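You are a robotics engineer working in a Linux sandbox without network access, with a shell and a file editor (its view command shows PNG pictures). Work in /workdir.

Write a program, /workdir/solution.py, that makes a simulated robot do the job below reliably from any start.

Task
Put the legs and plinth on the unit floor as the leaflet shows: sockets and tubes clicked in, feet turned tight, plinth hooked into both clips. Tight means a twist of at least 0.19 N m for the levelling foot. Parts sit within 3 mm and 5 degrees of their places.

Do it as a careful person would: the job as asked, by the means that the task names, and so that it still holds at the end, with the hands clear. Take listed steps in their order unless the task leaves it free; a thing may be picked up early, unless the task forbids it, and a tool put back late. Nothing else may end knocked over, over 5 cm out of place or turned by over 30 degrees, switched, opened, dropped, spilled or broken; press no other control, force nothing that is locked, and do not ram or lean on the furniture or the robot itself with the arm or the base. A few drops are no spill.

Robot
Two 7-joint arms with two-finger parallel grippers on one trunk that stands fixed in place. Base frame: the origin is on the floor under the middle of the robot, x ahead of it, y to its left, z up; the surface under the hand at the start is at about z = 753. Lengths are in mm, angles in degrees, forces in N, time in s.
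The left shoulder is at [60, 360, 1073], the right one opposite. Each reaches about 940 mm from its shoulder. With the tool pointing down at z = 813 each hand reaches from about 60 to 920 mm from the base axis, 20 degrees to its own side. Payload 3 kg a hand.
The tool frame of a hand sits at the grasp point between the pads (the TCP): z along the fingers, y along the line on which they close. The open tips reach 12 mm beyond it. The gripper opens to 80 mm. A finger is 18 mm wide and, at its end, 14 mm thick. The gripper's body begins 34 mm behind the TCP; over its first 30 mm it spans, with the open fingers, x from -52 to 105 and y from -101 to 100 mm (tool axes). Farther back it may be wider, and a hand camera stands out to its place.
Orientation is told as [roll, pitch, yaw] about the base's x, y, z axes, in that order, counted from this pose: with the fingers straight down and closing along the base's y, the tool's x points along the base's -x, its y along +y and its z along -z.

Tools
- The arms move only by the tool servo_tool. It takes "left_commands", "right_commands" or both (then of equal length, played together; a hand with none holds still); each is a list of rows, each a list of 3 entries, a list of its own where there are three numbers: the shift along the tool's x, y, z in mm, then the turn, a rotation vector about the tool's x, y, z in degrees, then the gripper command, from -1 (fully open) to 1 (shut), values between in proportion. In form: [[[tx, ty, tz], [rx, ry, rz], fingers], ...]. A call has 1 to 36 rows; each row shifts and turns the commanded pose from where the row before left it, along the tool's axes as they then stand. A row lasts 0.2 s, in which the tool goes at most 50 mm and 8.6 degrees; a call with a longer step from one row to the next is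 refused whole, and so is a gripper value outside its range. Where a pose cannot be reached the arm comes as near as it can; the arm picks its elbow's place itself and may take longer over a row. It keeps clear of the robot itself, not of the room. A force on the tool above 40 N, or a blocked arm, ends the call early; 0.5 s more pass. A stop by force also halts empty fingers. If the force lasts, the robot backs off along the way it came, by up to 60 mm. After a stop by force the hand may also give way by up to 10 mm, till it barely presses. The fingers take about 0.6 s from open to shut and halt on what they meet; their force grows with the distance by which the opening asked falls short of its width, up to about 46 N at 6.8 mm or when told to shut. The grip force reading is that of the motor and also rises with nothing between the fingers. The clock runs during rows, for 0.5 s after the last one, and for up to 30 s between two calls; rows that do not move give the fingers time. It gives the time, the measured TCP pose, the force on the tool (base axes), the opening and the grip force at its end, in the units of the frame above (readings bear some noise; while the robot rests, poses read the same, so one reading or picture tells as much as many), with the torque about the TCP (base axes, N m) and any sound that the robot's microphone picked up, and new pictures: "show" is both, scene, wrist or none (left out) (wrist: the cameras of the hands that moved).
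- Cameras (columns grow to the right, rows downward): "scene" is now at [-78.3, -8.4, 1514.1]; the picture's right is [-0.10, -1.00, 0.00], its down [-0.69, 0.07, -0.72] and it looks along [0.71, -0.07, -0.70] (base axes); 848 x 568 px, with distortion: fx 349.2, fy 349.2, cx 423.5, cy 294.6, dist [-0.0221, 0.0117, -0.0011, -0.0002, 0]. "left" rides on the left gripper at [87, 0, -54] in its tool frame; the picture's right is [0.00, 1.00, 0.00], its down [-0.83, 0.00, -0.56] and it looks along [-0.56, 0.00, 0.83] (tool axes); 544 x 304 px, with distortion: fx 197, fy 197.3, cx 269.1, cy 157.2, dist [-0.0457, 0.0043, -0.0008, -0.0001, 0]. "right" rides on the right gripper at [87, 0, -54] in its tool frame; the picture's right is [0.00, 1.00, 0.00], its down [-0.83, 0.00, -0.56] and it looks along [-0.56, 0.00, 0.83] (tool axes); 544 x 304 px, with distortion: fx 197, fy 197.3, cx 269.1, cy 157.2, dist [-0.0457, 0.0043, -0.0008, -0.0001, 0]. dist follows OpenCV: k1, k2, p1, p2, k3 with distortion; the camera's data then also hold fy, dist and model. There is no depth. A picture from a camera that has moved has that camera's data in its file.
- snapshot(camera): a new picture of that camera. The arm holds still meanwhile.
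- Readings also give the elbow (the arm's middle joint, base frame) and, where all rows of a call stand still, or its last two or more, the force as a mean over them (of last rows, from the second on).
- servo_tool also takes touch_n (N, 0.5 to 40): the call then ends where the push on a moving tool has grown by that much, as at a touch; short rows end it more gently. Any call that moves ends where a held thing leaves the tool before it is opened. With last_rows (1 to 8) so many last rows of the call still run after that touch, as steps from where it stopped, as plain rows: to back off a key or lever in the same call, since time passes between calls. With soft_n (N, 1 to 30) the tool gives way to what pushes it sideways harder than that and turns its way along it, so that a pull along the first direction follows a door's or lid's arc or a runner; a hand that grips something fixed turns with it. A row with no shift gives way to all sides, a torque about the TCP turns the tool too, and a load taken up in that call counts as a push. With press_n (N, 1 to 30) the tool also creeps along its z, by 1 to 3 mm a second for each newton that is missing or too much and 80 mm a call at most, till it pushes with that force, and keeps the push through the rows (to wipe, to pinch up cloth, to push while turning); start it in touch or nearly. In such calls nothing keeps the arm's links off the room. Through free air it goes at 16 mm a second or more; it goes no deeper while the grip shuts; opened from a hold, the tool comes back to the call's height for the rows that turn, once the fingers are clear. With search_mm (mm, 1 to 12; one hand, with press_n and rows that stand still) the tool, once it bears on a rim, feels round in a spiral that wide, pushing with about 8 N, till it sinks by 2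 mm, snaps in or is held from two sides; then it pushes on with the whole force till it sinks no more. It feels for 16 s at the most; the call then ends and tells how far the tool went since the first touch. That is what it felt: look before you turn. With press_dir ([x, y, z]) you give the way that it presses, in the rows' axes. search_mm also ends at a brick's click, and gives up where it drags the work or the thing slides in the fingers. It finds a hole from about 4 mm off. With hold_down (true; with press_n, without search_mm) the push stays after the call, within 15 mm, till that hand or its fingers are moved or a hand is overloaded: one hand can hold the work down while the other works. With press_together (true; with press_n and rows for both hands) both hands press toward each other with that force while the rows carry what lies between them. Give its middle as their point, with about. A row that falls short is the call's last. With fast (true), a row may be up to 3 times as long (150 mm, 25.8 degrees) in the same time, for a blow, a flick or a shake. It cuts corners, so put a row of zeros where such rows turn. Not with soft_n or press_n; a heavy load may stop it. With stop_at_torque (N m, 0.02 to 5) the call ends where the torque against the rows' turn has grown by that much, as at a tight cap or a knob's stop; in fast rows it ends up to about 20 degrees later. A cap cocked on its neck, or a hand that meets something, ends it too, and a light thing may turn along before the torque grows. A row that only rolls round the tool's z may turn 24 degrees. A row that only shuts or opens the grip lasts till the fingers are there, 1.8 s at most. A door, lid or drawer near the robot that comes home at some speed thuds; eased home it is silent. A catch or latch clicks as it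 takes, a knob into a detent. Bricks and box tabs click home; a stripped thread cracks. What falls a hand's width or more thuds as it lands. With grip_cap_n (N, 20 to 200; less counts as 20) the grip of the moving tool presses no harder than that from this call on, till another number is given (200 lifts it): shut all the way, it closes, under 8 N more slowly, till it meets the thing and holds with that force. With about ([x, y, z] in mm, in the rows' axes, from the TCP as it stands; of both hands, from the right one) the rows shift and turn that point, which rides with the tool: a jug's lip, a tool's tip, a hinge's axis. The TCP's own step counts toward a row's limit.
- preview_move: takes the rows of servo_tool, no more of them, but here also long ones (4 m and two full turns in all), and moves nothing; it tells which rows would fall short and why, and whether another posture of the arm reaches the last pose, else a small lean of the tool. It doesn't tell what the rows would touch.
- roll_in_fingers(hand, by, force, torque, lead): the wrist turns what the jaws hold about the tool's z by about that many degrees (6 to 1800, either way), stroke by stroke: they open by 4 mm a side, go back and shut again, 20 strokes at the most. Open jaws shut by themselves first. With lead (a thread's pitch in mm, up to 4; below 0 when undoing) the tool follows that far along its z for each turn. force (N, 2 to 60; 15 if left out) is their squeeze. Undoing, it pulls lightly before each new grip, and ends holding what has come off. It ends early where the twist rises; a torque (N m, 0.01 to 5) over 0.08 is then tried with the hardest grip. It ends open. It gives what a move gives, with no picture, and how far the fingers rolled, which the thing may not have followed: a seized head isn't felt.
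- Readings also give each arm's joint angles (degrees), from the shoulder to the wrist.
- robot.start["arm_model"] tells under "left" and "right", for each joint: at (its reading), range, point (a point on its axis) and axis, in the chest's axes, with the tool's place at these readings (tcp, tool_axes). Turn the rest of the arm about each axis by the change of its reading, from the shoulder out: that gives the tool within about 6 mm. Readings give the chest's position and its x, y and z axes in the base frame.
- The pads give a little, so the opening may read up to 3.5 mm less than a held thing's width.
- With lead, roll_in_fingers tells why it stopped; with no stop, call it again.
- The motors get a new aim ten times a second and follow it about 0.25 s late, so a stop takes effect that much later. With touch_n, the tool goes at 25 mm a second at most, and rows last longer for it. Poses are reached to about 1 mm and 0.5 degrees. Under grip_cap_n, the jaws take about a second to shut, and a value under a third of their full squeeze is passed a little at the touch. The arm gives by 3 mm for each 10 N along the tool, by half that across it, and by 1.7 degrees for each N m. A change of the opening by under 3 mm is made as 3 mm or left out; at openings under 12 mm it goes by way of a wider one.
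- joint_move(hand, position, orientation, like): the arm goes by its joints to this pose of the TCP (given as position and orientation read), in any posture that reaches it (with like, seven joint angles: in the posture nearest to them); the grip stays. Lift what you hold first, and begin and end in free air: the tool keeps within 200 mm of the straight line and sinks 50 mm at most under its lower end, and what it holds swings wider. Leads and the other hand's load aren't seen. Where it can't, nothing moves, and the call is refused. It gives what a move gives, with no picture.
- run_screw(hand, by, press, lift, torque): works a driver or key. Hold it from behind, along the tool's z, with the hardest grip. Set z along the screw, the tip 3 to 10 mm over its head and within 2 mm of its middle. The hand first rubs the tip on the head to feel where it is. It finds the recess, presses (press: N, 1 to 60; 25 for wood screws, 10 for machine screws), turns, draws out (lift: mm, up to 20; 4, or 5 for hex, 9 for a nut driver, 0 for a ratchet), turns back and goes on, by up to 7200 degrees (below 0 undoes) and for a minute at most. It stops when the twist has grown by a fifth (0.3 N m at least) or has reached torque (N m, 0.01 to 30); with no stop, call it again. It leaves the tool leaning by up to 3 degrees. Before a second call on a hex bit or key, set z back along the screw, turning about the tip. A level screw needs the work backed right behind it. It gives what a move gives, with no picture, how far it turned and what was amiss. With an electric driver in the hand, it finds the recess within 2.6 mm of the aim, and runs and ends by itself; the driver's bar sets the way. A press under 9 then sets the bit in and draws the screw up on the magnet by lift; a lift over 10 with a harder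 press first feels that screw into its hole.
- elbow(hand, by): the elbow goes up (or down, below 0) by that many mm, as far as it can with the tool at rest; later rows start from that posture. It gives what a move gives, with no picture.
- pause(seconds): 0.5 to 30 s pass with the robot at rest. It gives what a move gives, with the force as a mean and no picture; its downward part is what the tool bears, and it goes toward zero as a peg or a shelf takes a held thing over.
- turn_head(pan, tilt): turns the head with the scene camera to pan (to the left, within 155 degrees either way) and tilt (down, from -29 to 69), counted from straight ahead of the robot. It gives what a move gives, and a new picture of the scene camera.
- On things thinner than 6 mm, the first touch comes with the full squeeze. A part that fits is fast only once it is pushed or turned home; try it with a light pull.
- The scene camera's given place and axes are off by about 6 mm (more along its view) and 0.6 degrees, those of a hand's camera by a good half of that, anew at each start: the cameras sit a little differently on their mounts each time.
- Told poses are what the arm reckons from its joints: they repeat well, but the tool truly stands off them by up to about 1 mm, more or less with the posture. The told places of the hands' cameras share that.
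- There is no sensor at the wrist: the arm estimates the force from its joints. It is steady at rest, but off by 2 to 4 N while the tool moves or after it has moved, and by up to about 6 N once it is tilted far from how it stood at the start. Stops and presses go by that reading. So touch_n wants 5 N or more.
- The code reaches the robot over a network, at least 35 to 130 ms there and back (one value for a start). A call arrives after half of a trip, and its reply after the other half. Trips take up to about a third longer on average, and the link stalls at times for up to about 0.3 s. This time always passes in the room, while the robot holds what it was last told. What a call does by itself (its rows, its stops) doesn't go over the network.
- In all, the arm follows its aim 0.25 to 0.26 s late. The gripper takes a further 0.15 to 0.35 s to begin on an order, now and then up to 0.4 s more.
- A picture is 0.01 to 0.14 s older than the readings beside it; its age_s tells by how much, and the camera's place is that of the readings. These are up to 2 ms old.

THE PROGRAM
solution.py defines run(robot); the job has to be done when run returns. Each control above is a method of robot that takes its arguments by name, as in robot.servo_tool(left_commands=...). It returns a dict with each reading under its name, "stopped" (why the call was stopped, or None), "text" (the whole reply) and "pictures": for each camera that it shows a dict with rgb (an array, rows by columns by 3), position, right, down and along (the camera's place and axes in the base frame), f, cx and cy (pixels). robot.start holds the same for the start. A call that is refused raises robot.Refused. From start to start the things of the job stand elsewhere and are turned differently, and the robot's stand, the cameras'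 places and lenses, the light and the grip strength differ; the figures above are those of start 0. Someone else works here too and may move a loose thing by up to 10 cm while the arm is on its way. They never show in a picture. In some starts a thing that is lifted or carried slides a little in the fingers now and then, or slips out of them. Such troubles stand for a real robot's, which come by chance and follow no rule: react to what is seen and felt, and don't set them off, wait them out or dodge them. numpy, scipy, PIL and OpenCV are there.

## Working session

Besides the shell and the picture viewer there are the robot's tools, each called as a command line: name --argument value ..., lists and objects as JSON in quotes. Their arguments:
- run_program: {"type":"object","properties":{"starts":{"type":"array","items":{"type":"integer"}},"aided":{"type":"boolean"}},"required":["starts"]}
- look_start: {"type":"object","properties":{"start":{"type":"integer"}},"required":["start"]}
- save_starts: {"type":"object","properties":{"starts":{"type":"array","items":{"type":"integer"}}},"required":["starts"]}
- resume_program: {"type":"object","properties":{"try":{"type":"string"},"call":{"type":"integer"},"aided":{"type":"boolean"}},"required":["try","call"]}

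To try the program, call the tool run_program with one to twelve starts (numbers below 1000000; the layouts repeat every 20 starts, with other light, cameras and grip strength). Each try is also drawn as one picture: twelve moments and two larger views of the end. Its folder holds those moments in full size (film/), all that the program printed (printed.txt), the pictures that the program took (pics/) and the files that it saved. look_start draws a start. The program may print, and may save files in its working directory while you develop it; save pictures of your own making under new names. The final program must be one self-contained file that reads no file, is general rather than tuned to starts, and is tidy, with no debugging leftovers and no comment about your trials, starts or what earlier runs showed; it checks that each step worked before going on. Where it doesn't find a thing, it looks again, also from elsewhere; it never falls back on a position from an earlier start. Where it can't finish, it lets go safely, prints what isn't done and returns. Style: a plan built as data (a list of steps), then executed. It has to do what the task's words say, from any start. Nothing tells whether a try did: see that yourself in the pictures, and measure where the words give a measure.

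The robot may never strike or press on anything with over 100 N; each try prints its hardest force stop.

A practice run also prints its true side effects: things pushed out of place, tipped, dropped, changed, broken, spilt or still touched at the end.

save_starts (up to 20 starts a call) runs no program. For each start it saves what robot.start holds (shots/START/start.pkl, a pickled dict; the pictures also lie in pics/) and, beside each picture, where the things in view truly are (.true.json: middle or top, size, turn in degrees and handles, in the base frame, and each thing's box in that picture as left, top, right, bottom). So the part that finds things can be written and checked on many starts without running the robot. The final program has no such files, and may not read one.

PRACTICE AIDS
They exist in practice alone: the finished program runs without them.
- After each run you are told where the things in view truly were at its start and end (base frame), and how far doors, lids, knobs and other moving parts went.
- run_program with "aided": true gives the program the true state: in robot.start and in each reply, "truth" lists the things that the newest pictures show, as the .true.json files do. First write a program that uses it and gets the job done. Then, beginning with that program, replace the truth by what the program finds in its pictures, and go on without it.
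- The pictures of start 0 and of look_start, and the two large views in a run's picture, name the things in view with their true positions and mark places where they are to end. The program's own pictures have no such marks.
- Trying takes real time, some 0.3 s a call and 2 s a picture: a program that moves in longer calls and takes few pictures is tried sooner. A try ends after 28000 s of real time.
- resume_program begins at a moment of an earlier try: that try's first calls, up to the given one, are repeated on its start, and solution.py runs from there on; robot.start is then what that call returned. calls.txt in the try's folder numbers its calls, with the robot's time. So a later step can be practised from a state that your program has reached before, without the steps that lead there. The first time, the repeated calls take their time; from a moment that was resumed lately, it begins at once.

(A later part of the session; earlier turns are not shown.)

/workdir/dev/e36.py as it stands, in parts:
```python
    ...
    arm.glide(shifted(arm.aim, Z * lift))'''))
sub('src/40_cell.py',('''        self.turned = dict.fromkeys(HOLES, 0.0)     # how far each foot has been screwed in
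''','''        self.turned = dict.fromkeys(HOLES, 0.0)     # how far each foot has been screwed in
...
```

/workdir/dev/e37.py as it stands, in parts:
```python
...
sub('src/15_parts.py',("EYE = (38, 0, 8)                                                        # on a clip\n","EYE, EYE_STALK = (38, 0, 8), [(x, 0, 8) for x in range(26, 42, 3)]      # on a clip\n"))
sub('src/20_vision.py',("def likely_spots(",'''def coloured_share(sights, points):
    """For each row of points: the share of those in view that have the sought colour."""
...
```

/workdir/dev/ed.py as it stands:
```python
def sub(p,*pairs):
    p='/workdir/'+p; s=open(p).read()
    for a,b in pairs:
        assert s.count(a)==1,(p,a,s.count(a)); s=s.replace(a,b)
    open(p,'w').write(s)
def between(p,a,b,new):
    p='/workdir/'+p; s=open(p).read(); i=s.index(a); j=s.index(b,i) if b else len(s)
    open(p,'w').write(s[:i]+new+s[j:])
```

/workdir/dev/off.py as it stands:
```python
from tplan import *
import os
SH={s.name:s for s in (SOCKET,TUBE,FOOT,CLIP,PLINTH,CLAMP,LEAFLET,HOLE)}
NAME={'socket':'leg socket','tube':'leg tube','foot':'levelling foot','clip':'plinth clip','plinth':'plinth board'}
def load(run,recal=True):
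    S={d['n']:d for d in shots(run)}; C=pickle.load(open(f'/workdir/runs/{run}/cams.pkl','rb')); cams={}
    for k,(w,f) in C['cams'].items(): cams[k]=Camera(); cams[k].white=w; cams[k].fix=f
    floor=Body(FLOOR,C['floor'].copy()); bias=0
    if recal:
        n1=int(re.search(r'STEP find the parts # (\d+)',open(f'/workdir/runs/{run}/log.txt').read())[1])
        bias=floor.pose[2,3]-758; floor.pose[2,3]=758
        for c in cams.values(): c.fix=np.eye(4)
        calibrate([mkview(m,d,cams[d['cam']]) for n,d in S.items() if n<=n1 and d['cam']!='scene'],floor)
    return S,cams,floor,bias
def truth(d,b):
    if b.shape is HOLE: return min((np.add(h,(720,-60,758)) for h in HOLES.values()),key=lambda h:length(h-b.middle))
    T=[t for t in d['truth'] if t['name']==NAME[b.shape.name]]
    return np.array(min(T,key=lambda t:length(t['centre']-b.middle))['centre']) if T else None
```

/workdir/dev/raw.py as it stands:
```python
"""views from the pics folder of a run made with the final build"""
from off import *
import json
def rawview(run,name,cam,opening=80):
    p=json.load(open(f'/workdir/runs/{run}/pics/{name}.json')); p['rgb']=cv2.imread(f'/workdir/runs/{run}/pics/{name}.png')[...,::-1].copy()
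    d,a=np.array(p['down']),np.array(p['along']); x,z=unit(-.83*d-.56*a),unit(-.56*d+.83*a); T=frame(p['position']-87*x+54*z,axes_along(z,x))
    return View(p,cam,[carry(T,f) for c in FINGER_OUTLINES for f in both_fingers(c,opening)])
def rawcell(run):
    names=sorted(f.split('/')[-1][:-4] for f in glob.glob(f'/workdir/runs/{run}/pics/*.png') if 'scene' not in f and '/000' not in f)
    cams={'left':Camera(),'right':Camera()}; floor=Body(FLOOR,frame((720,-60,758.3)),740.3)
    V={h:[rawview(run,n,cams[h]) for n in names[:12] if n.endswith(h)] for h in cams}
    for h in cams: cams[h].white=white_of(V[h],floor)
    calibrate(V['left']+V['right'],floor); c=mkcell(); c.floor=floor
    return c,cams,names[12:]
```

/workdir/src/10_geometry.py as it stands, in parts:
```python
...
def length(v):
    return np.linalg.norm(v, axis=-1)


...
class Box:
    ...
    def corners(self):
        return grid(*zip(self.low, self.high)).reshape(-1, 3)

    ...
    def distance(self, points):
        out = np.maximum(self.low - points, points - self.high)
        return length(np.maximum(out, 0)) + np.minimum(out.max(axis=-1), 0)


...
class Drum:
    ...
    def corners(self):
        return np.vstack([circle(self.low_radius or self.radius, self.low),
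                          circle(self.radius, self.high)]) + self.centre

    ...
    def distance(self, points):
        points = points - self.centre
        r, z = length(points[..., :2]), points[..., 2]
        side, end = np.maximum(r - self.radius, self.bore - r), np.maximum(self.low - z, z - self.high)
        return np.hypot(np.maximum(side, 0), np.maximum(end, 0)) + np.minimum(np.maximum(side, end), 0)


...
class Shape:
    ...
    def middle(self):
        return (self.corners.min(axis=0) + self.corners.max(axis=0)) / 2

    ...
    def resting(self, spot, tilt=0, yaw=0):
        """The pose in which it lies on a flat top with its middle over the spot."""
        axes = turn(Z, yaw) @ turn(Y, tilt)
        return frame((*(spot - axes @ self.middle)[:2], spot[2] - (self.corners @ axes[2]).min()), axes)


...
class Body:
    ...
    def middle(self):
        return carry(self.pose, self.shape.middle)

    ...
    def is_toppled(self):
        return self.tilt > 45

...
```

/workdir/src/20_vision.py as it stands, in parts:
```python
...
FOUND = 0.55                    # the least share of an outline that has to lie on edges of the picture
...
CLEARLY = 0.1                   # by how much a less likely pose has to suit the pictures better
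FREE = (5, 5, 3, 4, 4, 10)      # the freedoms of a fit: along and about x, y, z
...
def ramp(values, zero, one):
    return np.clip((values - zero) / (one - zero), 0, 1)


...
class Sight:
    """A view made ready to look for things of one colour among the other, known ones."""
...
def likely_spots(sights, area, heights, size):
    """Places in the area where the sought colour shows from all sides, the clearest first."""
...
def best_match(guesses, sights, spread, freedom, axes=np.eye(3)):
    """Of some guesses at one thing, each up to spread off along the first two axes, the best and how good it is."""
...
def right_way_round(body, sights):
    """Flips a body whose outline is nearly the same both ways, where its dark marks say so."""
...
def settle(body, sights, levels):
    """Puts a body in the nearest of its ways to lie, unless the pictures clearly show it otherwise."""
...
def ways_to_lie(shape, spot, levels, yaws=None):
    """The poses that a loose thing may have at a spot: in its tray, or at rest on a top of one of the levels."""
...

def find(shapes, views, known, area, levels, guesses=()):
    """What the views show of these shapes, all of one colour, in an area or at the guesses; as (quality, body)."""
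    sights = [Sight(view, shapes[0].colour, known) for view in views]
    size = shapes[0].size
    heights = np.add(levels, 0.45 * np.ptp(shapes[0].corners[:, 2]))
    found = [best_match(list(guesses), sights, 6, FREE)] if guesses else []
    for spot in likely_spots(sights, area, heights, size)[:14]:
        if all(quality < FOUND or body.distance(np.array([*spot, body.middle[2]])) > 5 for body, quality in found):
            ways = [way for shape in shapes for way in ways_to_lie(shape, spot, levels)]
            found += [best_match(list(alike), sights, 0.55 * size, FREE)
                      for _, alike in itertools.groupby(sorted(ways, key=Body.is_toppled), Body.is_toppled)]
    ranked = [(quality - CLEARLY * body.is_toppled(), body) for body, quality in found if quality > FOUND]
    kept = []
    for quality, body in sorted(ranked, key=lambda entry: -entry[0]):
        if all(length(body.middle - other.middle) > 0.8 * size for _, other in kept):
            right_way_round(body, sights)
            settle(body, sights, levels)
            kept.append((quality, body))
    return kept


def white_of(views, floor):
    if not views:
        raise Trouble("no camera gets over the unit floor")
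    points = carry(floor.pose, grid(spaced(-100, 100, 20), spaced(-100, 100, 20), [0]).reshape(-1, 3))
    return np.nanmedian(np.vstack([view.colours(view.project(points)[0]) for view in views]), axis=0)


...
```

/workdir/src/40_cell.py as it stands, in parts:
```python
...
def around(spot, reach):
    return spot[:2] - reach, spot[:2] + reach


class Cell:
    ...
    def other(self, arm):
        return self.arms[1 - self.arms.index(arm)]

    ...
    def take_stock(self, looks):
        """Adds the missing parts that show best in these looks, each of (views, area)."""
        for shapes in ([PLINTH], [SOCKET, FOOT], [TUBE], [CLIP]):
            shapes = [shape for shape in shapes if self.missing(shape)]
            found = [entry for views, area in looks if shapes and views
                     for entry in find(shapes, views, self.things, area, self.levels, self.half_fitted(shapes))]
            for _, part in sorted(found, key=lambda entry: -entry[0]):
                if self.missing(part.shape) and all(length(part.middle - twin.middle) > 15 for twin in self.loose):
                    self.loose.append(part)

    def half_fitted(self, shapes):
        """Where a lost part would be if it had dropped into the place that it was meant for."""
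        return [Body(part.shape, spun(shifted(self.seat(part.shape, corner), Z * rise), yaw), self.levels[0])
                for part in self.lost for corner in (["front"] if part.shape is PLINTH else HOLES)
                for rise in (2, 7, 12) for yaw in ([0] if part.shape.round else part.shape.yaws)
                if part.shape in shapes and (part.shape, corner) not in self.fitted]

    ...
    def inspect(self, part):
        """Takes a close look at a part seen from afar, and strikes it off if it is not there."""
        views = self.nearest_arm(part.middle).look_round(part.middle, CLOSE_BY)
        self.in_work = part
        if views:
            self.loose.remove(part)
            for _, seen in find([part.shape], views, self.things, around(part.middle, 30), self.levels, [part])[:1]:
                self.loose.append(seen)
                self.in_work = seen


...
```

```bash
cd /workdir && cat src/10_geometry.py src/15_parts.py src/30_arm.py
```

```text
"""Fits the legs and the plinth to a kitchen unit's floor.

The parts are found by laying the outlines of simple models on the edges in the hand cameras' pictures. Each one is
taken with a grip that suits both where it lies and where it goes, lined up by a picture of it and its place, pressed
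home by feel and looked at once more. PLAN, at the end, lists the steps.
"""
import itertools
from dataclasses import dataclass, field, replace
from functools import cached_property

import cv2
import numpy as np
from scipy.ndimage import gaussian_filter, map_coordinates, maximum_filter
from scipy.optimize import least_squares
from scipy.spatial.transform import Rotation

# ---------------------------------------------------------------------------- geometry
# Lengths are in mm and angles in degrees. A pose is a 4 x 4 matrix.

X, Y, Z = np.eye(3)
inverse = np.linalg.inv


def length(v):
    return np.linalg.norm(v, axis=-1)


def unit(v):
    return v / length(v)[..., None]


def turn(axis, degrees):
    return Rotation.from_rotvec(np.multiply(axis, degrees), degrees=True).as_matrix()


def frame(origin=(0, 0, 0), axes=np.eye(3)):
    pose = np.eye(4)
    pose[:3, :3], pose[:3, 3] = axes, origin
    return pose


def shifted(pose, shift):
    return frame(pose[:3, 3] + shift, pose[:3, :3])


def spun(pose, degrees):
    return pose @ frame(axes=turn(Z, degrees))


def carry(pose, points):
    return np.asarray(points, float) @ pose[:3, :3].T + pose[:3, 3]


def difference(a, b):
    """The shift and the rotation vector that take pose a to pose b, in the axes of a."""
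    step = inverse(a) @ b
    return step[:3, 3], Rotation.from_matrix(step[:3, :3]).as_rotvec(degrees=True)


def axes_along(z, x_hint):
    z = unit(z)
    x = unit(x_hint - z * (x_hint @ z))
    return np.column_stack([x, np.cross(z, x), z])


def heading(v):
    return np.degrees(np.arctan2(v[..., 1], v[..., 0]))


def wrap(degrees):
    return (degrees + 180) % 360 - 180


def angle_between(a, b):
    return np.degrees(np.arccos(np.clip(unit(a) @ unit(b), -1, 1)))


def tilt_of(pose):
    return angle_between(pose[:3, 2], Z)


def grid(*ticks):
    return np.stack(np.meshgrid(*ticks, indexing="ij"), axis=-1).astype(float)


def circle(radius, z=0.0, count=32):
    angles = np.linspace(0, 2 * np.pi, count, endpoint=False)
    return np.column_stack([radius * np.cos(angles), radius * np.sin(angles), np.full(count, z)])


def spaced(low, high, step):
    return np.linspace(low, high, int(np.ceil(abs(high - low) / step)) + 1)


@dataclass
class Box:
    low: tuple
    high: tuple

    @cached_property
    def corners(self):
        return grid(*zip(self.low, self.high)).reshape(-1, 3)

    def surface(self, step):
        points = grid(*(spaced(a, b, step) for a, b in zip(self.low, self.high))).reshape(-1, 3)
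        return points[(np.isclose(points, self.low) | np.isclose(points, self.high)).any(axis=1)]

    def distance(self, points):
        out = np.maximum(self.low - points, points - self.high)
        return length(np.maximum(out, 0)) + np.minimum(out.max(axis=-1), 0)


@dataclass
class Drum:
    """A cylinder along z; with a bore it is a pipe, with a low radius a cone."""
    radius: float
    low: float
    high: float
    centre: tuple = (0, 0, 0)
    bore: float = -np.inf
    low_radius: float = 0.0

    @cached_property
    def corners(self):
        return np.vstack([circle(self.low_radius or self.radius, self.low),
                          circle(self.radius, self.high)]) + self.centre

    def surface(self, step):
        count = max(6, int(2 * np.pi * self.radius / step))
        return np.vstack([circle(self.radius, z, count) for z in spaced(self.low, self.high, step)]) + self.centre

    def distance(self, points):
        points = points - self.centre
        r, z = length(points[..., :2]), points[..., 2]
        side, end = np.maximum(r - self.radius, self.bore - r), np.maximum(self.low - z, z - self.high)
        return np.hypot(np.maximum(side, 0), np.maximum(end, 0)) + np.minimum(np.maximum(side, end), 0)


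@dataclass(eq=False)
class Shape:
    name: str
    colour: str
    solids: list
    round: bool = False                         # looks the same at any turn about its z
    tilts: tuple = (0,)                         # the tilts at which it comes to rest on a flat top
    drops: tuple = ()                           # further tilts from which, let go, it tips to a more upright one
    yaws: range = range(0, 360, 24)             # the headings to try when looking for it
    sunk: float = 0.0                           # how deep it stands in its tray
    seat: float = 0.0                           # its height over the unit floor when fitted
    entry: float = 0.0                          # how far above that it first meets what takes it
    grips: list = field(default_factory=list)
    dark_marks: tuple = ()                      # points, and the way they face, that tell it from itself flipped
    flip: np.ndarray = None

    @cached_property
    def corners(self):
        return np.vstack([solid.corners for solid in self.solids])

    @cached_property
    def middle(self):
        return (self.corners.min(axis=0) + self.corners.max(axis=0)) / 2

    @cached_property
    def size(self):
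        return float(length(self.corners - self.middle).max())

    @cached_property
    def surface(self):
        return np.vstack([solid.surface(max(12.0, self.size / 8)) for solid in self.solids])

    def resting(self, spot, tilt=0, yaw=0):
        """The pose in which it lies on a flat top with its middle over the spot."""
        axes = turn(Z, yaw) @ turn(Y, tilt)
        return frame((*(spot - axes @ self.middle)[:2], spot[2] - (self.corners @ axes[2]).min()), axes)


@dataclass(eq=False)
class Body:
    shape: Shape
    pose: np.ndarray
    ground: float = -np.inf                     # the height of the top that it stands on or in

    @property
    def middle(self):
        return carry(self.pose, self.shape.middle)

    @property
    def tilt(self):
        return tilt_of(self.pose)

    def is_toppled(self):
        return self.tilt > 45

    def at(self, pose):
        return Body(self.shape, pose, self.ground)

    def distance(self, points):
        local = carry(inverse(self.pose), points)
        return np.min([solid.distance(local) for solid in self.shape.solids], axis=0)


def clearance(points, bodies, enough=30.0):
    """The least distance from the points to the bodies, counted up to enough."""
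    low, high = points.min(axis=0), points.max(axis=0)
    for body in bodies:
        middle = body.middle
        if length(middle - np.clip(middle, low, high)) < body.shape.size + enough:
            near = points[length(points - middle) < body.shape.size + enough]
            if len(near):
                enough = min(enough, float(body.distance(near).min()))
    return enough

# ---------------------------------------------------------------------------- the things of the job
# Each part is described as it stands when fitted, with z up and x toward the plinth's side.

FINGERS_DOWN = np.diag([-1.0, 1.0, -1.0])


@dataclass(eq=False)
class Grip:
    pose: np.ndarray                # of the tool, in the part's frame
    width: float
    opening: float                  # of the fingers on their way in and out
    fits: bool                      # the part can be fitted with this grip, not only laid down anew


def grips(point, width, opening, spins, pitches, fits=True, back=0):
    """Grips round a point of a part, with the tool's middle that far back from it."""
    return [Grip(frame(point, turn(Z, spin) @ turn(Y, pitch) @ FINGERS_DOWN) @ frame(-back * Z), width, opening, fits)
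            for spin in spins for pitch in pitches]


def righting_grips(height, width, pitches, back=6):
    """Grips on a round part that has fallen over: to carry it as it lies, or to tip it toward upright."""
    return grips((0, 0, height), width, width + 18, ALL_ROUND, [*pitches, *(-pitch for pitch in pitches)], False, back)


ALL_ROUND, UPRIGHT = range(0, 360, 15), range(-30, 31, 10)
SOCKET = Shape("socket", "black", [Drum(7.5, -12, 0), Drum(29, 0, 4), Drum(20.5, 4, 26, bore=16.3)],
               round=True, tilts=(0, 29, 111, 180), drops=(50, 120), sunk=12, seat=0, entry=12,
               grips=grips((0, 0, 25), 41, 56, ALL_ROUND, UPRIGHT)
               + righting_grips(2, 58, (70, 80, 90, 111, 140, 150, 160, 180)))
TUBE = Shape("tube", "grey", [Drum(16, 0, 74, bore=10), Drum(19, 33, 36)],
             round=True, tilts=(0, 85, 95, 180), drops=(10,), sunk=10, seat=6, entry=20,
             grips=grips((0, 0, 61), 32, 50, ALL_ROUND, UPRIGHT)
             + righting_grips(60, 32, (42, 48, 54, 75, 90, 105)) + righting_grips(14, 32, (75, 90, 105, 135, 180)),
             dark_marks=[((0, 0, 74), Z)], flip=frame((0, 0, 74), turn(X, 180)))
FOOT = Shape("foot", "black", [Drum(9, 0, 30), Drum(14, 30, 35), Drum(22, 35, 41, low_radius=14), Drum(27.5, 41, 53)],
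             round=True, tilts=(0, 66, 180), drops=(88,), sunk=15, seat=50.5, entry=29.5,
             grips=grips((0, 0, 50), 54, 72, ALL_ROUND, UPRIGHT)
             + righting_grips(47, 54, (50, 66, 82)) + righting_grips(9, 18, (140, 180)))
CLIP = Shape("clip", "red", [Drum(20.3, 0, 16, bore=16.5), Box((18, -4.7, 0), (32, 4.7, 16)),
                             Drum(7.5, 0, 16, centre=(38, 0, 0))], seat=42, entry=38,
             grips=grips((0, 0, 17), 40, 56, (-30, -15, 0, 15, 30, 150, 165, 180, 195, 210), (-15, -8, 0, 8, 15))
             + grips((12.6, 0, 17.5), 65.8, 80, (90, 270), range(-24, 25, 8))
             + [grip for way in range(90, 271, 30) for grip in
                grips(turn(Z, way) @ (18.4, 0, 17), 5, 24, (way - 90, way + 90), (-15, 0, 15), fits=False)])
PLINTH = Shape("plinth", "grey", [Box((-8, y, 0), (8, y + 74.5, 98)) for y in (-149, -74.5, 0, 74.5)]
               + [Box((-25, y - 5, 45), (-8, y + 5, 70)) for y in (-98, 98)],
               yaws=range(0, 360, 10), seat=0, entry=14,
               grips=[grip for y in (-62, 62) for grip in grips((0, y, 94), 16, 28, (-90, 90), (-35, -30, 0, 30, 35))],
               dark_marks=[((-10, y, 66), -X) for y in (-98, 98)], flip=frame(axes=turn(Z, 180)))
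NEEDED = {PLINTH: 1, SOCKET: 4, FOOT: 4, TUBE: 4, CLIP: 2}
PINS = {"front left": (-21, 98, 50), "front right": (-21, -98, 50)}     # on the plinth
EYE, EYE_STALK = (38, 0, 8), [(x, 0, 8) for x in range(26, 42, 3)]      # on a clip

BOARD = 18                                                              # the thickness of the floor and the trays
FLOOR = Shape("floor", "white", [Box((-150, -150, -BOARD), (150, 150, 0))], yaws=range(-40, 50, 10))
HOLES = {"front right": (72, -98, 0), "back right": (-100, -98, 0),
         "back left": (-100, 98, 0), "front left": (72, 98, 0)}
PLACES = {**HOLES, "front": (131, 0, 0)}
HOLE = Shape("hole", "dark", [Drum(8, -0.1, 0)], round=True)
HOLE_PATTERN = Shape("holes", "dark", [Drum(8, -0.1, 0, centre=place) for place in HOLES.values()])
CLAMP = Shape("clamp", "red", [Box((-21, -11, 0), (21, 11, 28))])
LEAFLET = Shape("leaflet", "paper",
                [Box((0, y, z), (3, y + 140, z + 99)) for y in (-210, -70, 70) for z in (0, 99, 198)],
                tilts=(27,), yaws=range(-40, 50, 10))


# ---------------------------------------------------------------------------- the arms

ROW_MM, CARRY_MM, ROW_DEGREES, ROLL_DEGREES, MAX_ROWS = 45.0, 30.0, 8.0, 23.0, 36
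STILL = (np.zeros(3), np.zeros(3))
HAND = np.vstack([Box((-20, -102, -110), (20, 102, -34)).surface(17),       # housing
                  Box((-52, -16, -83), (-29, 16, -47)).surface(16),         # box on its back
                  Box((80, -16, -80), (111, 16, -50)).surface(16),          # camera
                  Box((33, -5, -92), (80, 5, -68)).surface(16),             # its stalk
                  circle(46, -110, 16), circle(88, -120, 24)])              # flange and handle
HAND_ROOM = Shape("hand", "white", [Box((-52, -102, -130), (111, 102, -34)), Drum(110, -330, -130)])
FINGERTIP = 12
PAD = Box((-9, 0, -6), (9, 14, FINGERTIP))
FINGER = np.vstack([PAD.surface(7), *(grid((-10, 0, 10), (outer - 8, outer), [z]).reshape(-1, 3)
                                      for outer, z in ((18, -12), (22, -17), (26, -23), (26, -32)))])
FINGER_OUTLINES = [PAD.corners,
                   np.vstack([Box((-9, 6, -6), (9, 16, 12)).corners, Box((-11, 10, -40), (11, 40, -22)).corners])]
CAMERA_AT, CLEAR_VIEW = np.array([87, 0, -54]), turn(Y, -24) @ Z            # in the tool's frame


def both_fingers(points, opening):
    one = points + Y * opening / 2
    return [one, one * (1, -1, 1)]


class Arm:
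    def __init__(self, cell, name):
        self.cell, self.robot, self.name = cell, cell.robot, name
        self.side = 1 if name == "left" else -1
        start = self.robot.start
        model = start["arm_model"][name]
        point, axis = np.array(model["point"]), np.array(model["axis"])
        self.shoulder = np.array(start["chest position"]) + point[0] @ np.array(start["chest axes"])
        self.span = length(point[3] - point[1]) + length(point[5] - point[3])
        to_tcp = np.array(model["tcp"]) - point[5]
        self.hand_length, self.wrist_offset = abs(to_tcp @ axis[6]), length(np.cross(to_tcp, axis[6]))
        self.twist_range = np.sort(-self.side * np.array(model["range"][6])) + (14, -14)
        self.camera = Camera()
        self.aim = self.pose                            # the commanded pose
        self.asked_opening = float(self.read("opening"))
        self.held, self.grip = None, None               # the part in the fingers, and how it lies in them

    def read(self, what):
        return np.array(self.cell.reading[f"{self.name}_{what}"], float)

    @property
    def pose(self):
        angles = Rotation.from_euler("xyz", self.read("orientation"), degrees=True)
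        return frame(self.read("position"), angles.as_matrix() @ FINGERS_DOWN)

    def look(self):
        picture = self.robot.snapshot(camera=self.name)["pictures"][self.name]
        return View(picture, self.camera, [carry(self.pose, finger) for outline in FINGER_OUTLINES
                                           for finger in both_fingers(outline, self.read("opening"))])

    # -- what the arm can reach; these take one pose or an array of them

    def wrist(self, pose):
        along = pose[..., :3, 2]
        flange = pose[..., :3, 3] - self.hand_length * along
        return flange + self.wrist_offset * unit(np.cross(np.cross(along, self.shoulder - flange), along))

    def spare_reach(self, pose):
        return self.span - length(self.wrist(pose) - self.shoulder)

    def twist(self, pose):
        """The last joint's angle: how far the tool is turned about its z from camera-toward-shoulder."""
        toward = np.einsum("...i,...ij->...j", self.shoulder - pose[..., :3, 3], pose[..., :3, :3])
        middle = self.twist_range.mean()
        return middle + wrap(-heading(toward) - middle)

    def strain(self, pose):
        """How awkward a pose is; infinite where it is out of reach."""
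        lean, twist, spare = angle_between(pose[..., :3, 2], -Z), self.twist(pose), self.spare_reach(pose)
        within = (lean < 55) & (spare > 0.5) & (twist > self.twist_range[0]) & (twist < self.twist_range[1])
        return np.where(within, (lean / 20) ** 2 + (twist / 100) ** 2 + 30 / (np.abs(spare) + 10), np.inf)

    # -- poses and the room that they take

    def posed(self, position, direction=-Z, twist=0.0):
        position = np.asarray(position, float)
        return spun(frame(position, axes_along(direction, self.shoulder - position)), twist)

    def viewing(self, target, distance, lean, twist):
        """The pose from which the camera has the target in the clear part of its picture."""
        outward = unit((target - self.shoulder) * (1, 1, 0))
        axes = self.posed(target, turn(np.cross(outward, Z), lean) @ -Z, twist)[:3, :3]
        return frame(target - axes @ (CAMERA_AT + distance * CLEAR_VIEW), axes)

    def room(self, poses, opening, obstacles):
        """The least distance from the hand to the obstacles; the fingers, better known, may come 5 mm closer."""
        hand = np.vstack([np.vstack([carry(pose, HAND), self.wrist(pose) + circle(55, -68, 8)]) for pose in poses])
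        fingers = np.vstack([carry(pose, finger) for pose in poses for finger in both_fingers(FINGER, opening)])
        return min(clearance(hand, obstacles), clearance(fingers, obstacles) + 5)

    def load_passes(self, poses, obstacles):
        if not self.held:
            return True
        load = [carry(pose @ inverse(self.grip.pose), self.held.shape.surface) for pose in poses]
        return clearance(np.vstack(load), obstacles) >= 10

    def crossing(self, start, goal, height):
        """Poses from over start to over goal; the last joint turns the way that it has room for."""
        first, last = self.twist(start), self.twist(goal)
        count = 1 + int(max(length((goal - start)[:2, 3]) / (CARRY_MM - 2),
                            max(length(difference(start, goal)[1]), abs(last - first)) / (ROW_DEGREES - 1)))
        poses = []
        for share in np.linspace(0, 1, count + 1):
            mix = (1 - share) * start + share * goal
            pose = self.posed((*mix[:2, 3], height), mix[:3, 2], (1 - share) * first + share * last)
            inward = unit((self.shoulder - pose[:3, 3]) * (1, 1, 0))
            poses.append(shifted(pose, 1.1 * max(0.0, -self.spare_reach(pose)) * inward))
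        return poses

    def can_reach(self, *goals):
        """Asks the robot whether the arm gets to these poses, one after the other."""
        poses = [self.aim]
        for goal in goals:
            poses += self.crossing(poses[-1], goal, goal[2, 3] + 60)[4::4] + [goal]
        rows = self.rows([difference(a, b) for a, b in zip(poses, poses[1:])])
        return "fall short" not in self.robot.preview_move(**rows)["text"]

    # -- moving

    def rows(self, steps):
        fingers = float(np.clip(1 - self.asked_opening / 40, -1, 1))
        return {self.name + "_commands": [[shift.tolist(), rotation.tolist(), fingers] for shift, rotation in steps]}

    def send(self, steps, **options):
        """Plays steps of (shift, turn) with the grip as it is asked now, and tells why they stopped, if they did."""
        reply = self.cell.reading = self.robot.servo_tool(**self.rows(steps), **options)
        self.cell.heard += str(reply.get("heard", ""))
        for shift, rotation in steps:
            self.aim = self.aim @ frame(shift, turn(rotation, 1))
        if reply["stopped"] or "press_n" in options:
            self.aim = self.pose
        if self.held:
            self.held.pose = self.pose @ inverse(self.grip.pose)
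            if "left the tool" in str(reply["stopped"]) or self.read("opening") < self.grip.width / 2:
                part, self.held = self.held, None
                self.cell.lose(part, f"the {part.shape.name} slipped out of the {self.name} hand")
        return reply["stopped"]

    def set_opening(self, opening):
        if opening != self.asked_opening:
            self.asked_opening = opening
            self.send([STILL])

    def steps_through(self, poses, row_mm):
        here, steps = self.aim, []
        for goal in poses:
            shift, rotation = difference(here, goal)
            count = int(np.ceil(max(length(shift) / row_mm, length(rotation) / ROW_DEGREES, 0.1)))
            steps += [(shift @ turn(rotation, k / count) / count, rotation / count) for k in range(count)]
            here = goal
        return steps

    def glide(self, *poses, row_mm=None, within=1.5):
        """Straight lines through free air, and corrections where the last pose is missed by more than within."""
        for _ in range(3):
            steps = self.steps_through(poses, row_mm or (CARRY_MM if self.held else ROW_MM)) + [STILL]
            for first in range(0, len(steps), MAX_ROWS):
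                stopped = self.send(steps[first:first + MAX_ROWS])
                if stopped:
                    raise Trouble(f"the {self.name} arm was stopped on its way ({stopped})")
            miss = max(map(length, difference(self.pose, poses[-1])))
            if miss < within:
                return
            self.aim, poses = self.pose, poses[-1:]
        if miss > 3:
            raise Trouble(f"the {self.name} arm does not reach its aim")

    def travel(self, goal):
        """Up, across and down to the goal, as low as the things on the bench allow."""
        start, obstacles = self.aim, self.cell.obstacles(self)
        lowest = max(start[2, 3], goal[2, 3])
        for height in np.arange(lowest, lowest + 300, 10):
            poses = self.crossing(start, goal, height)
            if self.room(poses, self.read("opening"), obstacles) > 14 and self.load_passes(poses, obstacles):
                rise = poses[:1] if height > start[2, 3] + 1 else []
                return self.glide(*rise, *poses[1:-1], *(poses[-1:] if height > goal[2, 3] + 1 else []), goal)
        raise Trouble(f"there is no free way for the {self.name} arm")

    def park(self):
        rest = self.posed(self.shoulder + (360, self.side * 240, -50))
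        if length(self.aim[:3, 3] - rest[:3, 3]) > 30:
            self.travel(rest)

    def look_round(self, target, stations):
        """Views of a spot from stations of (distance, lean, twist), or from as near to them as the arm can get."""
        views = []
        for distance, lean, twist in stations:
            poses = (self.viewing(target, distance + back, lean + more, twist)
                     for back in (0, 60) for more in (0, 15, 30))
            pose = next((pose for pose in poses if self.spare_reach(pose) > 15
                         and self.room([pose], self.read("opening"), self.cell.obstacles(self)) > 25
                         and self.can_reach(pose)), None)
            if pose is not None:
                self.travel(pose)
                views.append(self.look())
        return views

    # -- touching

    def feel(self, depth, force=7):
        """Goes slowly down, by that depth at most, and tells whether it touched something."""
        return self.send(self.steps_through([shifted(self.aim, -depth * Z)], 5.0) + [STILL], touch_n=force)

    def press(self, force, steps=(STILL,) * 3, **options):
        """Pushes straight down, however the hand leans."""
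        return self.send(steps, press_n=force, press_dir=(-Z @ self.pose[:3, :3]).tolist(), **options)

    def sink(self, force):
        """Goes down under that push till it gets no further."""
        for _ in range(6):
            before = self.pose[2, 3]
            self.press(force, (STILL,) * 7)
            if self.pose[2, 3] > before - 1.5:
                return

    def push(self, force):
        """Presses on what it touches already, and gives way sideways so that nothing jams."""
        self.press(force, (STILL,) * 8, soft_n=3)

    def ease(self):
        """Takes back a push, so that the hand stays where it is when the fingers open."""
        if self.read("contact_force")[2] > 7:
            self.press(4, (STILL,) * 5, soft_n=4)

    def roll(self, degrees, row_degrees=ROLL_DEGREES, **options):
        count = int(np.ceil(abs(degrees) / row_degrees + 1e-6))
        return self.send([(np.zeros(3), Z * degrees / count)] * count + [STILL], **options)
```

```bash
cd /workdir && cat dev/t702.py dev/trace.py dev/mk.sh; ls dev; ls runs | tail -20
```

```text
from raw import *
run='024_start702'; c,cams,names=rawcell(run); c.loose=[b for b in c.loose if not(b.shape is SOCKET and b.middle[0]<620)]
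V={n:rawview(run,n,cams[n[4:]],80 if 'left' in n else 76) for n in names[7:]}; N=list(V); spot=np.array([624,114,767.])
def d(b): return f'{b.middle} tilt {b.tilt:.0f} head {heading(b.pose[:3,2]):.0f}'
def broad(shape,spot,levels): return [Body(shape,shape.resting((*spot[:2],l),t,y),min(levels)) for l in np.linspace(*levels,3) for t in range(15,180,15) for y in range(0,360,24)]
for k in range(0,len(N),6):
    sv,cl,tk=[V[n] for n in N[k:k+3]],[V[n] for n in N[k+3:k+5]],V[N[k+5]]
    f=find([SOCKET],sv,c.things,around(spot,220),c.levels); g=find([SOCKET],cl,c.things,around(spot,30),c.levels,[f[0][1].at(f[0][1].pose)])
    print(N[k],'survey',d(f[0][1]),round(f[0][0],2),'| close',d(g[0][1]),round(g[0][0],2))
    for nm,vs in (('close',cl),('all',sv+cl)):
        t=time.time(); b,q=best_match(broad(SOCKET,g[0][1].middle,c.levels),[Sight(v,'black',c.things) for v in vs],12,FREE); t=time.time()-t
        s,q2=match_expected([b.at(b.pose)],[Sight(tk,'black',c.things)],6,SLIDING); print('    broad',nm,d(b),round(q,2),f'{t:.1f}s','take',s.middle,round(q2,2))
save('t',tile([draw(m,Sight(v,'black',c.things),[b],4,170) for v in sv+cl+[tk]],3))


# ---- dev only
import pickle, time, traceback
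def say(*a):
    with open('log.txt','a') as f: print(*[np.round(x,2).tolist() if isinstance(x,(np.ndarray,float,np.floating)) else x for x in a],file=f)
class Traced:
    """dev proxy: logs every call and keeps every picture"""
    def __init__(s,robot):
        s.r=robot; s.start=robot.start; s.Refused=robot.Refused; s.n=0; s.last=robot.start; s.truth=None
        pickle.dump(robot.start,open('start.pkl','wb'))
    def __getattr__(s,name):
        def call(**k):
            l=getattr(s.r,name)(**k); s.n+=1
            if name=='servo_tool':
                h='left' if 'left_commands' in k else 'right'; s.last=l
                extra=[x[:110] for x in l["text"].split('\n') if not x.startswith(('left_','right_','chest','head','time','pictures','stops so')) and 'joints allow' not in x]
                o={a:b for a,b in k.items() if a!='press_dir' and 'commands' not in a}
                say(f"  #{s.n} {l['time']} {h[0]}{len(k[h+'_commands'])} {o or ''} p={l[h+'_position']} o={l[h+'_orientation']} F={l[h+'_contact_force']} Mz={l[h+'_moment'][2]} op={l[h+'_opening']} q467={[l[h+'_joint angles'][i] for i in (3,5,6)]} {extra or ''}".replace(', ',','))
            if name=='preview_move' and 'short' in l['text']: say(f'  #{s.n} preview',l['text'][:150])
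            for cam,p in (l.get('pictures') or {}).items():
                pickle.dump(dict(pic=p,cam=cam,reading={a:b for a,b in s.last.items() if a not in('pictures','arm_model')},truth=l.get('truth')),open(f'v{s.n:04d}_{cam}.pkl','wb')); say(f'  #{s.n} picture {cam}')
                s.truth=l.get('truth')
            return l
        return call
NAME={'socket':'leg socket','tube':'leg tube','foot':'levelling foot','clip':'plinth clip','plinth':'plinth board'}
def describe(b):
    out=f"{b.shape.name} {b.middle.round(1).tolist()} tilt {b.tilt:.0f} yaw {heading(b.pose[:3,0]):.1f}"
    T=[t for t in (R.truth or []) if t['name']==NAME.get(b.shape.name)]
    if T:
        t=min(T,key=lambda t:length(t['centre']-b.middle)); out+=f" ERR {(b.middle-t['centre']).round(1).tolist()} ttilt {t['tilt']}"+('' if b.shape.round else f" tyaw {wrap(t['yaw']+90)}")
    return out
def traced(name,show):
    f=globals()[name]
    def g(*a,**k):
        t=time.process_time(); r=f(*a,**k); show(r,a,time.process_time()-t); return r
    globals()[name]=g
import sys as _sys
def _bm(r,a,t):
    who=_sys._getframe(2).f_code.co_name
    if who not in('calibrate','find','settle','<listcomp>','match_expected','g'): say('    MATCH',who,describe(r[0]),f'q {r[1]:.2f}')
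traced('best_match',_bm); traced('match_expected',_bm)
traced('find',lambda r,a,t:[say('    FIND',[s.name for s in a[0]],len(r),f'{t:.1f}s')]+[say('       ',describe(b),f'q {q:.2f} g {b.ground:.0f}') for q,b in r])
traced('choose_move',lambda r,a,t:say('    MOVE',r and ('fit' if r.fits else f'rest {r.goal[:3,3].round()} {angle_between(r.goal[:3,2],Z):.0f}'),f'{t:.1f}s',r and (r.arm.name,describe(r.part),r.grip.pose[:3,3].round().tolist(),'pitch',round(angle_between(r.grip.pose[:3,2],-Z)),'twists',[round(float(r.arm.twist(p@r.grip.pose))) for p in(r.part.pose,r.goal)],'spare',[round(float(r.arm.spare_reach(p@r.grip.pose))) for p in(r.part.pose,r.goal)])))
traced('stroke',lambda r,a,t:say('    STROKE',a[2],a[3],a[4],'stop',r,'turned',a[0].turned[a[2]]))
_look=Arm.look
def look(self):
    v=_look(self); v.n=R.n; return v
Arm.look=look
FITS=[]
def keep(who,cell,body,views,**k):
    FITS.append(dict(who=who,shape=body.shape.name,pose=body.pose.copy(),ground=body.ground,ns=[v.n for v in views],things=[(t.shape.name,t.pose.copy(),t.ground) for t in cell.things if t is not body],**k))
    pickle.dump(FITS,open('fits.pkl','wb'))
_measure=Cell.measure
def measure(self,body,views,*a,**k):
    keep(_sys._getframe(1).f_code.co_name,self,body,views); say('    PRIOR',_sys._getframe(1).f_code.co_name,describe(body)); return _measure(self,body,views,*a,**k)
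Cell.measure=measure
_mg=measure_grip
def measure_grip(cell,arm,views):
    keep('grip',cell,arm.held,views,tool=arm.pose); say('    PRIOR grip',describe(arm.held)); return _mg(cell,arm,views)
traced('see_plinth',lambda r,a,t:say('    PINS OFF',r))
traced('feel_level',lambda r,a,t:say('    LEVEL',r))
traced('calibrate',lambda r,a,t:say('    CAL',a[1].pose[:3,3],heading(a[1].pose[:3,0])))
_attempt=attempt
def attempt(cell,step):
    say('STEP',step.text,'#',R.n); ok=_attempt(cell,step)
    try: pickle.dump({'cams':{a.name:(a.camera.white,a.camera.fix) for a in cell.arms},'floor':cell.floor.pose},open('cams.pkl','wb'))
    except Exception: pass
    return ok
_print=print
def print(*a,**k):
    if not k: say('TROUBLE',*a); a=(f'#{R.n}',)+tuple(str(x)[:200] for x in a)
    _print(*a,**k)
_run=run
def run(robot):
    global R
    R=Traced(robot)
    try: _run(R)
    except Exception: say(traceback.format_exc()); raise
#!/bin/sh
# dev/mk.sh [trace] [extra files]
cd /workdir; cat src/*.py > solution.py
if [ "$1" = trace ]; then shift; cat dev/trace.py "$@" >> solution.py; fi
python3 -c "import ast;ast.parse(open('solution.py').read())"; wc -l solution.py
aided.py
at.sh
base.py
c0.pkl
cal.py
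cams.pkl
collect.py
data.py
e1.py
e2.py
e3.py
e30.py
e31.py
e32.py
e33.py
e34.py
e35.py
e36.py
e37.py
e4.py
e5.py
ed.py
final_024.py
lg.sh
mk.sh
mont.py
off.py
raw.py
sinks.py
sol_trace_015.py
sol_trace_017.py
t.py
t0.py
t1.py
t2.py
t3.py
t4.py
t5.py
t6.py
t7.py
t702.py
t8.py
tcal.py
tclip.py
tdrop.py
tfind.py
tfoot.py
tfoot2.py
tight.py
tmem.py
tpl.py
tplan.py
tpress.py
trace.py
trec.py
tref.py
tref2.py
tset.py
tsurvey.py
unused.py
vis.py
022_start39
023_start40
023_start42
023_start43
023_start44
023_start45
023_start46
023_start47
023_start50
024_start108
024_start209
024_start312
024_start413
024_start514
024_start615
024_start702
024_start805
025_start615
025_start702
025_start805
```

```bash
cd /workdir && cat dev/raw.py dev/ed.py dev/trec.py dev/tdrop.py | head -150; ls runs/024_start702 runs/024_start702/pics | head -80; cat runs/024_start702/printed.txt
```

```text
"""views from the pics folder of a run made with the final build"""
from off import *
import json
def rawview(run,name,cam,opening=80):
    p=json.load(open(f'/workdir/runs/{run}/pics/{name}.json')); p['rgb']=cv2.imread(f'/workdir/runs/{run}/pics/{name}.png')[...,::-1].copy()
    d,a=np.array(p['down']),np.array(p['along']); x,z=unit(-.83*d-.56*a),unit(-.56*d+.83*a); T=frame(p['position']-87*x+54*z,axes_along(z,x))
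    return View(p,cam,[carry(T,f) for c in FINGER_OUTLINES for f in both_fingers(c,opening)])
def rawcell(run):
    names=sorted(f.split('/')[-1][:-4] for f in glob.glob(f'/workdir/runs/{run}/pics/*.png') if 'scene' not in f and '/000' not in f)
    cams={'left':Camera(),'right':Camera()}; floor=Body(FLOOR,frame((720,-60,758.3)),740.3)
    V={h:[rawview(run,n,cams[h]) for n in names[:12] if n.endswith(h)] for h in cams}
    for h in cams: cams[h].white=white_of(V[h],floor)
    calibrate(V['left']+V['right'],floor); c=mkcell(); c.floor=floor
    return c,cams,names[12:]
def sub(p,*pairs):
    p='/workdir/'+p; s=open(p).read()
    for a,b in pairs:
        assert s.count(a)==1,(p,a,s.count(a)); s=s.replace(a,b)
    open(p,'w').write(s)
def between(p,a,b,new):
    p='/workdir/'+p; s=open(p).read(); i=s.index(a); j=s.index(b,i) if b else len(s)
    open(p,'w').write(s[:i]+new+s[j:])
from tplan import *
import sys
rng=np.random.default_rng(int(sys.argv[1])); V=len(sys.argv)>3
FALL={('socket',50):29,('socket',120):111,('tube',10):0,('foot',88):66}
def do2(c,shape,corner,part):
    seat=c.seat(shape,corner); out=''
    for k in range(8):
        t=time.time(); r=choose_move(c,[part],[spun(seat,a) for a in ALL_ROUND])
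        if V: print('   ',show(r,time.time()-t))
        if not r: return out+' X'
        if r.fits: return out+' fit'
        tl=round(angle_between(r.goal[:3,2],Z)); out+=f' {tl}'
        part.pose=shape.resting(np.r_[part.at(r.goal).middle[:2],758],FALL.get((shape.name,tl),tl),180 if tl==180 else heading(r.goal[:3,2])+rng.normal()*8)
    return out+' L'
for i in range(int(sys.argv[2])):
    shape=[SOCKET,TUBE,FOOT][i%3]; c=mkcell(); k=rng.integers(4); H=list(HOLES)
    for s in [SOCKET,TUBE,CLIP,FOOT]:
        for corner in (PINS if s is CLIP else H[:k] if s is shape else H):
            p=[p for p in c.loose if p.shape is s][-1]; p.pose=c.seat(s,corner); c.note_fitted(p,corner)
        if s is shape: break
    part=[p for p in c.loose if p.shape is shape][-1]; a=part.middle.copy(); b=c.seat(shape,H[k])[:3,3]
    tilt=rng.choice([t for t in shape.tilts if t])
    while True:
        spot=a+(b-a)*rng.random()+rng.normal(size=3)*30; spot[2]=758; part.pose=shape.resting(spot,tilt,180 if tilt==180 else rng.random()*360)
        if clearance(carry(part.pose,shape.surface),[t for t in c.things if t is not part])>2: break
    t=time.time(); print(shape.name,k,spot[:2].round(),tilt,round(heading(part.pose[:3,2])),'->',do2(c,shape,H[k],part),f'{time.time()-t:.0f}s',flush=True)
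from tfind import *
from t0 import tbody
SH={'leg socket':SOCKET,'leg tube':TUBE,'levelling foot':FOOT,'plinth clip':CLIP}
ims=[]; m.DEBUG=1
for s in(12,13,15):
    run=f'013_start{s}'; T0=shots(run,'scene')[0]['truth']; T1=shots(run,'scene')[-1]['truth']
    known=[tbody(SH[t['name']],t,758) for t in T0 if t['name'] in SH and any(u['centre']==t['centre'] for u in T1)]+[Body(PLINTH,frame((725,-459.5,758),turn(Z,-90)))]
    for h in('left','right'):
        cam=camof(s,h); V=[mkview(m,d,cam) for d in shots(run,h)[-3:]]; K=list(known)
        for g in([SOCKET,FOOT],[TUBE]):
            t=time.time(); B=find(g,V,K,((520,-600),(930,450)),[758,740]); K+=B
            print(s,h,len(B),f'{time.time()-t:.1f}s'); [print('    ',rep(b,T1),b.pose[:3,2].round(2),b.ground) for b in B]
        if h=='left': ims+=[draw(m,Sight(V[1],'red',[]),[b],3,110) for b in K[len(known):]]
save('m1',tile(ims,6))
runs/024_start702:
calls.txt
film
film.png
pics
printed.txt
solution.py

runs/024_start702/pics:
000_left.json
000_left.png
000_right.json
000_right.png
000_scene.json
000_scene.png
004_scene.json
004_scene.png
016_left.json
016_left.png
019_left.json
019_left.png
023_left.json
023_left.png
026_left.json
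026_left.png
030_left.json
030_left.png
033_left.json
033_left.png
041_right.json
041_right.png
044_right.json
044_right.png
048_right.json
048_right.png
051_right.json
051_right.png
055_right.json
055_right.png
058_right.json
058_right.png
063_right.json
063_right.png
067_right.json
067_right.png
070_right.json
070_right.png
077_left.json
077_left.png
080_left.json
080_left.png
084_left.json
084_left.png
091_right.json
091_right.png
104_left.json
104_left.png
107_left.json
107_left.png
110_left.json
110_left.png
114_left.json
114_left.png
117_left.json
117_left.png
123_right.json
123_right.png
133_left.json
133_left.png
136_left.json
136_left.png
139_left.json
139_left.png
142_left.json
142_left.png
146_left.json
146_left.png
154_right.json
154_right.png
162_left.json
Trying to click in the front right socket: the socket slipped out of the right hand.
Trying to click in the front right socket: the socket is no longer where it was.
Trying to click in the front right socket: the socket is no longer where it was.
Trying to click in the front right socket: the socket is no longer where it was.
Trying to click in the front right socket: the socket is no longer where it was.
Trying to click in the front right socket: the fingers did not get hold of the socket.
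Not done: click in the front right socket; click in the back right socket; click in the back left socket; click in the front left socket; click in the front right tube; click in the back right tube; click in the back left tube; click in the front left tube; slip a clip onto the front left tube; slip a clip onto the front right tube; set the front right foot into its tube; turn the front right foot tight; set the back right foot into its tube; turn the back right foot tight; set the back left foot into its tube; turn the back left foot tight; set the front left foot into its tube; turn the front left foot tight; aim the front left clip at the plinth's side; aim the front right clip at the plinth's side; hook the plinth into both clips.
```

```bash
cd /workdir && cp -r src /tmp/src_before_lean && cat > dev/e38.py <<'EOF'
from ed import *
between('src/20_vision.py','def find(shapes, views','def white_of','''def ways_to_lean(shape, spot, levels):
    """The poses that a fallen thing may have where it leans on an edge or is wedged in a gap."""
    return [Body(shape, shape.resting((*spot, level), tilt, yaw), min(levels))
            for level in np.linspace(*levels, 3) for tilt in range(15, 180, 15) for yaw in shape.yaws if shape.round]


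def find(shapes, views, known, area, levels, guesses=(), fallen=False):
    """What the views show of these shapes, all of one colour, in an area or at the guesses; as (quality, body)."""
    sights = [Sight(view, shapes[0].colour, known) for view in views]
    size, found, kept = shapes[0].size, [], []
    heights = np.add(levels, 0.45 * np.ptp(shapes[0].corners[:, 2]))
    for spot in likely_spots(sights, area, heights, size)[:14]:
        if all(quality < FOUND or body.distance(np.array([*spot, body.middle[2]])) > 5 for body, quality in found):
            ways = [way for shape in shapes for way in ways_to_lie(shape, spot, levels)]
            kinds = ([way for way in ways if way.tilt < 45], [way for way in ways if way.tilt > 45],
                     [way for shape in shapes if fallen for way in ways_to_lean(shape, spot, levels)])
            found += [best_match(alike, sights, 0.55 * size, FREE) for alike in kinds if alike]
    found += [best_match(list(guesses), sights, 6, FREE)] if guesses else []
    ranked = [(quality - CLEARLY * ramp(body.tilt, 8, 45), body) for body, quality in found if quality > FOUND]
    for quality, body in sorted(ranked, key=lambda entry: -entry[0]):
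        if all(length(body.middle - other.middle) > 0.8 * size for _, other in kept):
            right_way_round(body, sights)
            settle(body, sights, levels)
            kept.append((quality, body))
    return kept


''')
sub('src/10_geometry.py',('''    def is_toppled(self):
        return self.tilt > 45

''',''))
sub('src/40_cell.py',('''            found = [entry for views, area in looks if shapes and views
                     for entry in find(shapes, views, self.things, area, self.levels, self.half_fitted(shapes))]
''','''            found = [entry for views, area in looks if shapes and views for entry in
                     find(shapes, views, self.things, area, self.levels, self.half_fitted(shapes), bool(self.lost))]
'''),
('''            for _, seen in find([part.shape], views, self.things, around(part.middle, 30), self.levels, [part])[:1]:
''','''            found = find([part.shape], views, self.things, around(part.middle, 30), self.levels, [part], fallen=True)
            for _, seen in found[:1]:
'''))
EOF
cd dev && python3 e38.py && cd .. && dev/mk.sh && grep -n is_toppled -r src dev/*.py | head; cat dev/off.py | head -60; cat dev/tplan.py | head -60
```

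```text
1588 solution.py
dev/e31.py:4:                      for _, alike in itertools.groupby(sorted(ways, key=Body.is_toppled), Body.is_toppled)]
dev/e31.py:5:    ranked = [(quality - CLEARLY * body.is_toppled(), body) for body, quality in found if quality > FOUND]
dev/e31.py:16:sub('src/10_geometry.py',('''    def at(self, pose):''','''    def is_toppled(self):
dev/e38.py:30:sub('src/10_geometry.py',('''    def is_toppled(self):
dev/final_024.py:191:    def is_toppled(self):
dev/final_024.py:586:                      for _, alike in itertools.groupby(sorted(ways, key=Body.is_toppled), Body.is_toppled)]
dev/final_024.py:587:    ranked = [(quality - CLEARLY * body.is_toppled(), body) for body, quality in found if quality > FOUND]
from tplan import *
import os
SH={s.name:s for s in (SOCKET,TUBE,FOOT,CLIP,PLINTH,CLAMP,LEAFLET,HOLE)}
NAME={'socket':'leg socket','tube':'leg tube','foot':'levelling foot','clip':'plinth clip','plinth':'plinth board'}
def load(run,recal=True):
    S={d['n']:d for d in shots(run)}; C=pickle.load(open(f'/workdir/runs/{run}/cams.pkl','rb')); cams={}
    for k,(w,f) in C['cams'].items(): cams[k]=Camera(); cams[k].white=w; cams[k].fix=f
    floor=Body(FLOOR,C['floor'].copy()); bias=0
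    if recal:
        n1=int(re.search(r'STEP find the parts # (\d+)',open(f'/workdir/runs/{run}/log.txt').read())[1])
        bias=floor.pose[2,3]-758; floor.pose[2,3]=758
        for c in cams.values(): c.fix=np.eye(4)
        calibrate([mkview(m,d,cams[d['cam']]) for n,d in S.items() if n<=n1 and d['cam']!='scene'],floor)
    return S,cams,floor,bias
def truth(d,b):
    if b.shape is HOLE: return min((np.add(h,(720,-60,758)) for h in HOLES.values()),key=lambda h:length(h-b.middle))
    T=[t for t in d['truth'] if t['name']==NAME[b.shape.name]]
    return np.array(min(T,key=lambda t:length(t['centre']-b.middle))['centre']) if T else None
from data import *
import time
m=build(*sorted(f[9:] for f in glob.glob('/workdir/src/*.py'))); globals().update({k:v for k,v in m.__dict__.items() if k[0]!='_'})
class Fake:
    start=pickle.load(open('/workdir/shots/0/start.pkl','rb'))
    def preview_move(s,**k): assert len(list(k.values())[0])<=36; return {'text':'ok'}
m.Arm.park=lambda s:None
def mkcell():
    c=Cell(Fake()); c.floor=Body(FLOOR,frame((720,-60,758))); c.boards=[c.floor]; c.add_board((-3000,-3000,-100),(3000,3000,-18)); c.add_board((-165,210,-18),(180,400,0)); c.add_board((-165,-425,-18),(175,-200,0))
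    c.fixtures=[Body(LEAFLET,LEAFLET.resting(np.array([1020,-60,740.]),27,10))]+[Body(CLAMP,frame((712,y,740),turn(Z,90))) for y in(100,-220)]
    c.loose=[Body(PLINTH,frame((725,-459.5,758),turn(Z,-90)))]+[Body(CLIP,frame((x,y,758),turn(Z,a))) for x,y,a in((620,-395,-31),(820,-364,21))]
    for i in range(4):
        x=600+85*i; c.loose+=[Body(SOCKET,frame((x,202,758))),Body(FOOT,frame((x,292,743))),Body(TUBE,frame((x,-300,748)))]
    return c
def show(r,t): return r and f"{r.arm.name} {r.part.middle.round()} tilt {r.part.tilt:.0f}->{angle_between(r.goal[:3,2],Z):.0f} at {r.goal[:3,3].round()} grip {r.grip.pose[:3,3].round()} pitch {angle_between(r.grip.pose[:3,2],-Z):.0f} twist {[round(float(r.arm.twist(p@r.grip.pose))) for p in(r.part.pose,r.goal)]} spare {[round(float(r.arm.spare_reach(p@r.grip.pose))) for p in(r.part.pose,r.goal)]} {t:.1f}s"
def do(c,shape,corner,parts=None,v=True):
    seat=spun(c.seat(shape,corner),20 if shape is CLIP else 0); parts=parts or [p for p in c.loose if p.shape is shape]
    for k in range(5):
        t=time.time(); r=choose_move(c,parts,[spun(seat,a) for a in(ALL_ROUND if shape.round else[0])])
        if v: print(shape.name,corner,r and r.fits,show(r,time.time()-t))
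        if not r: return 'X'
        r.part.pose=r.goal; parts=[r.part]
        if r.fits: c.loose.remove(r.part); c.fitted[shape,corner]=r.part; return k
    return 'L'
if __name__=='__main__':
    c=mkcell()
    for shape,cs in((SOCKET,HOLES),(TUBE,HOLES),(CLIP,PINS),(FOOT,HOLES),(PLINTH,['front'])):
        for k in cs: do(c,shape,k)
```

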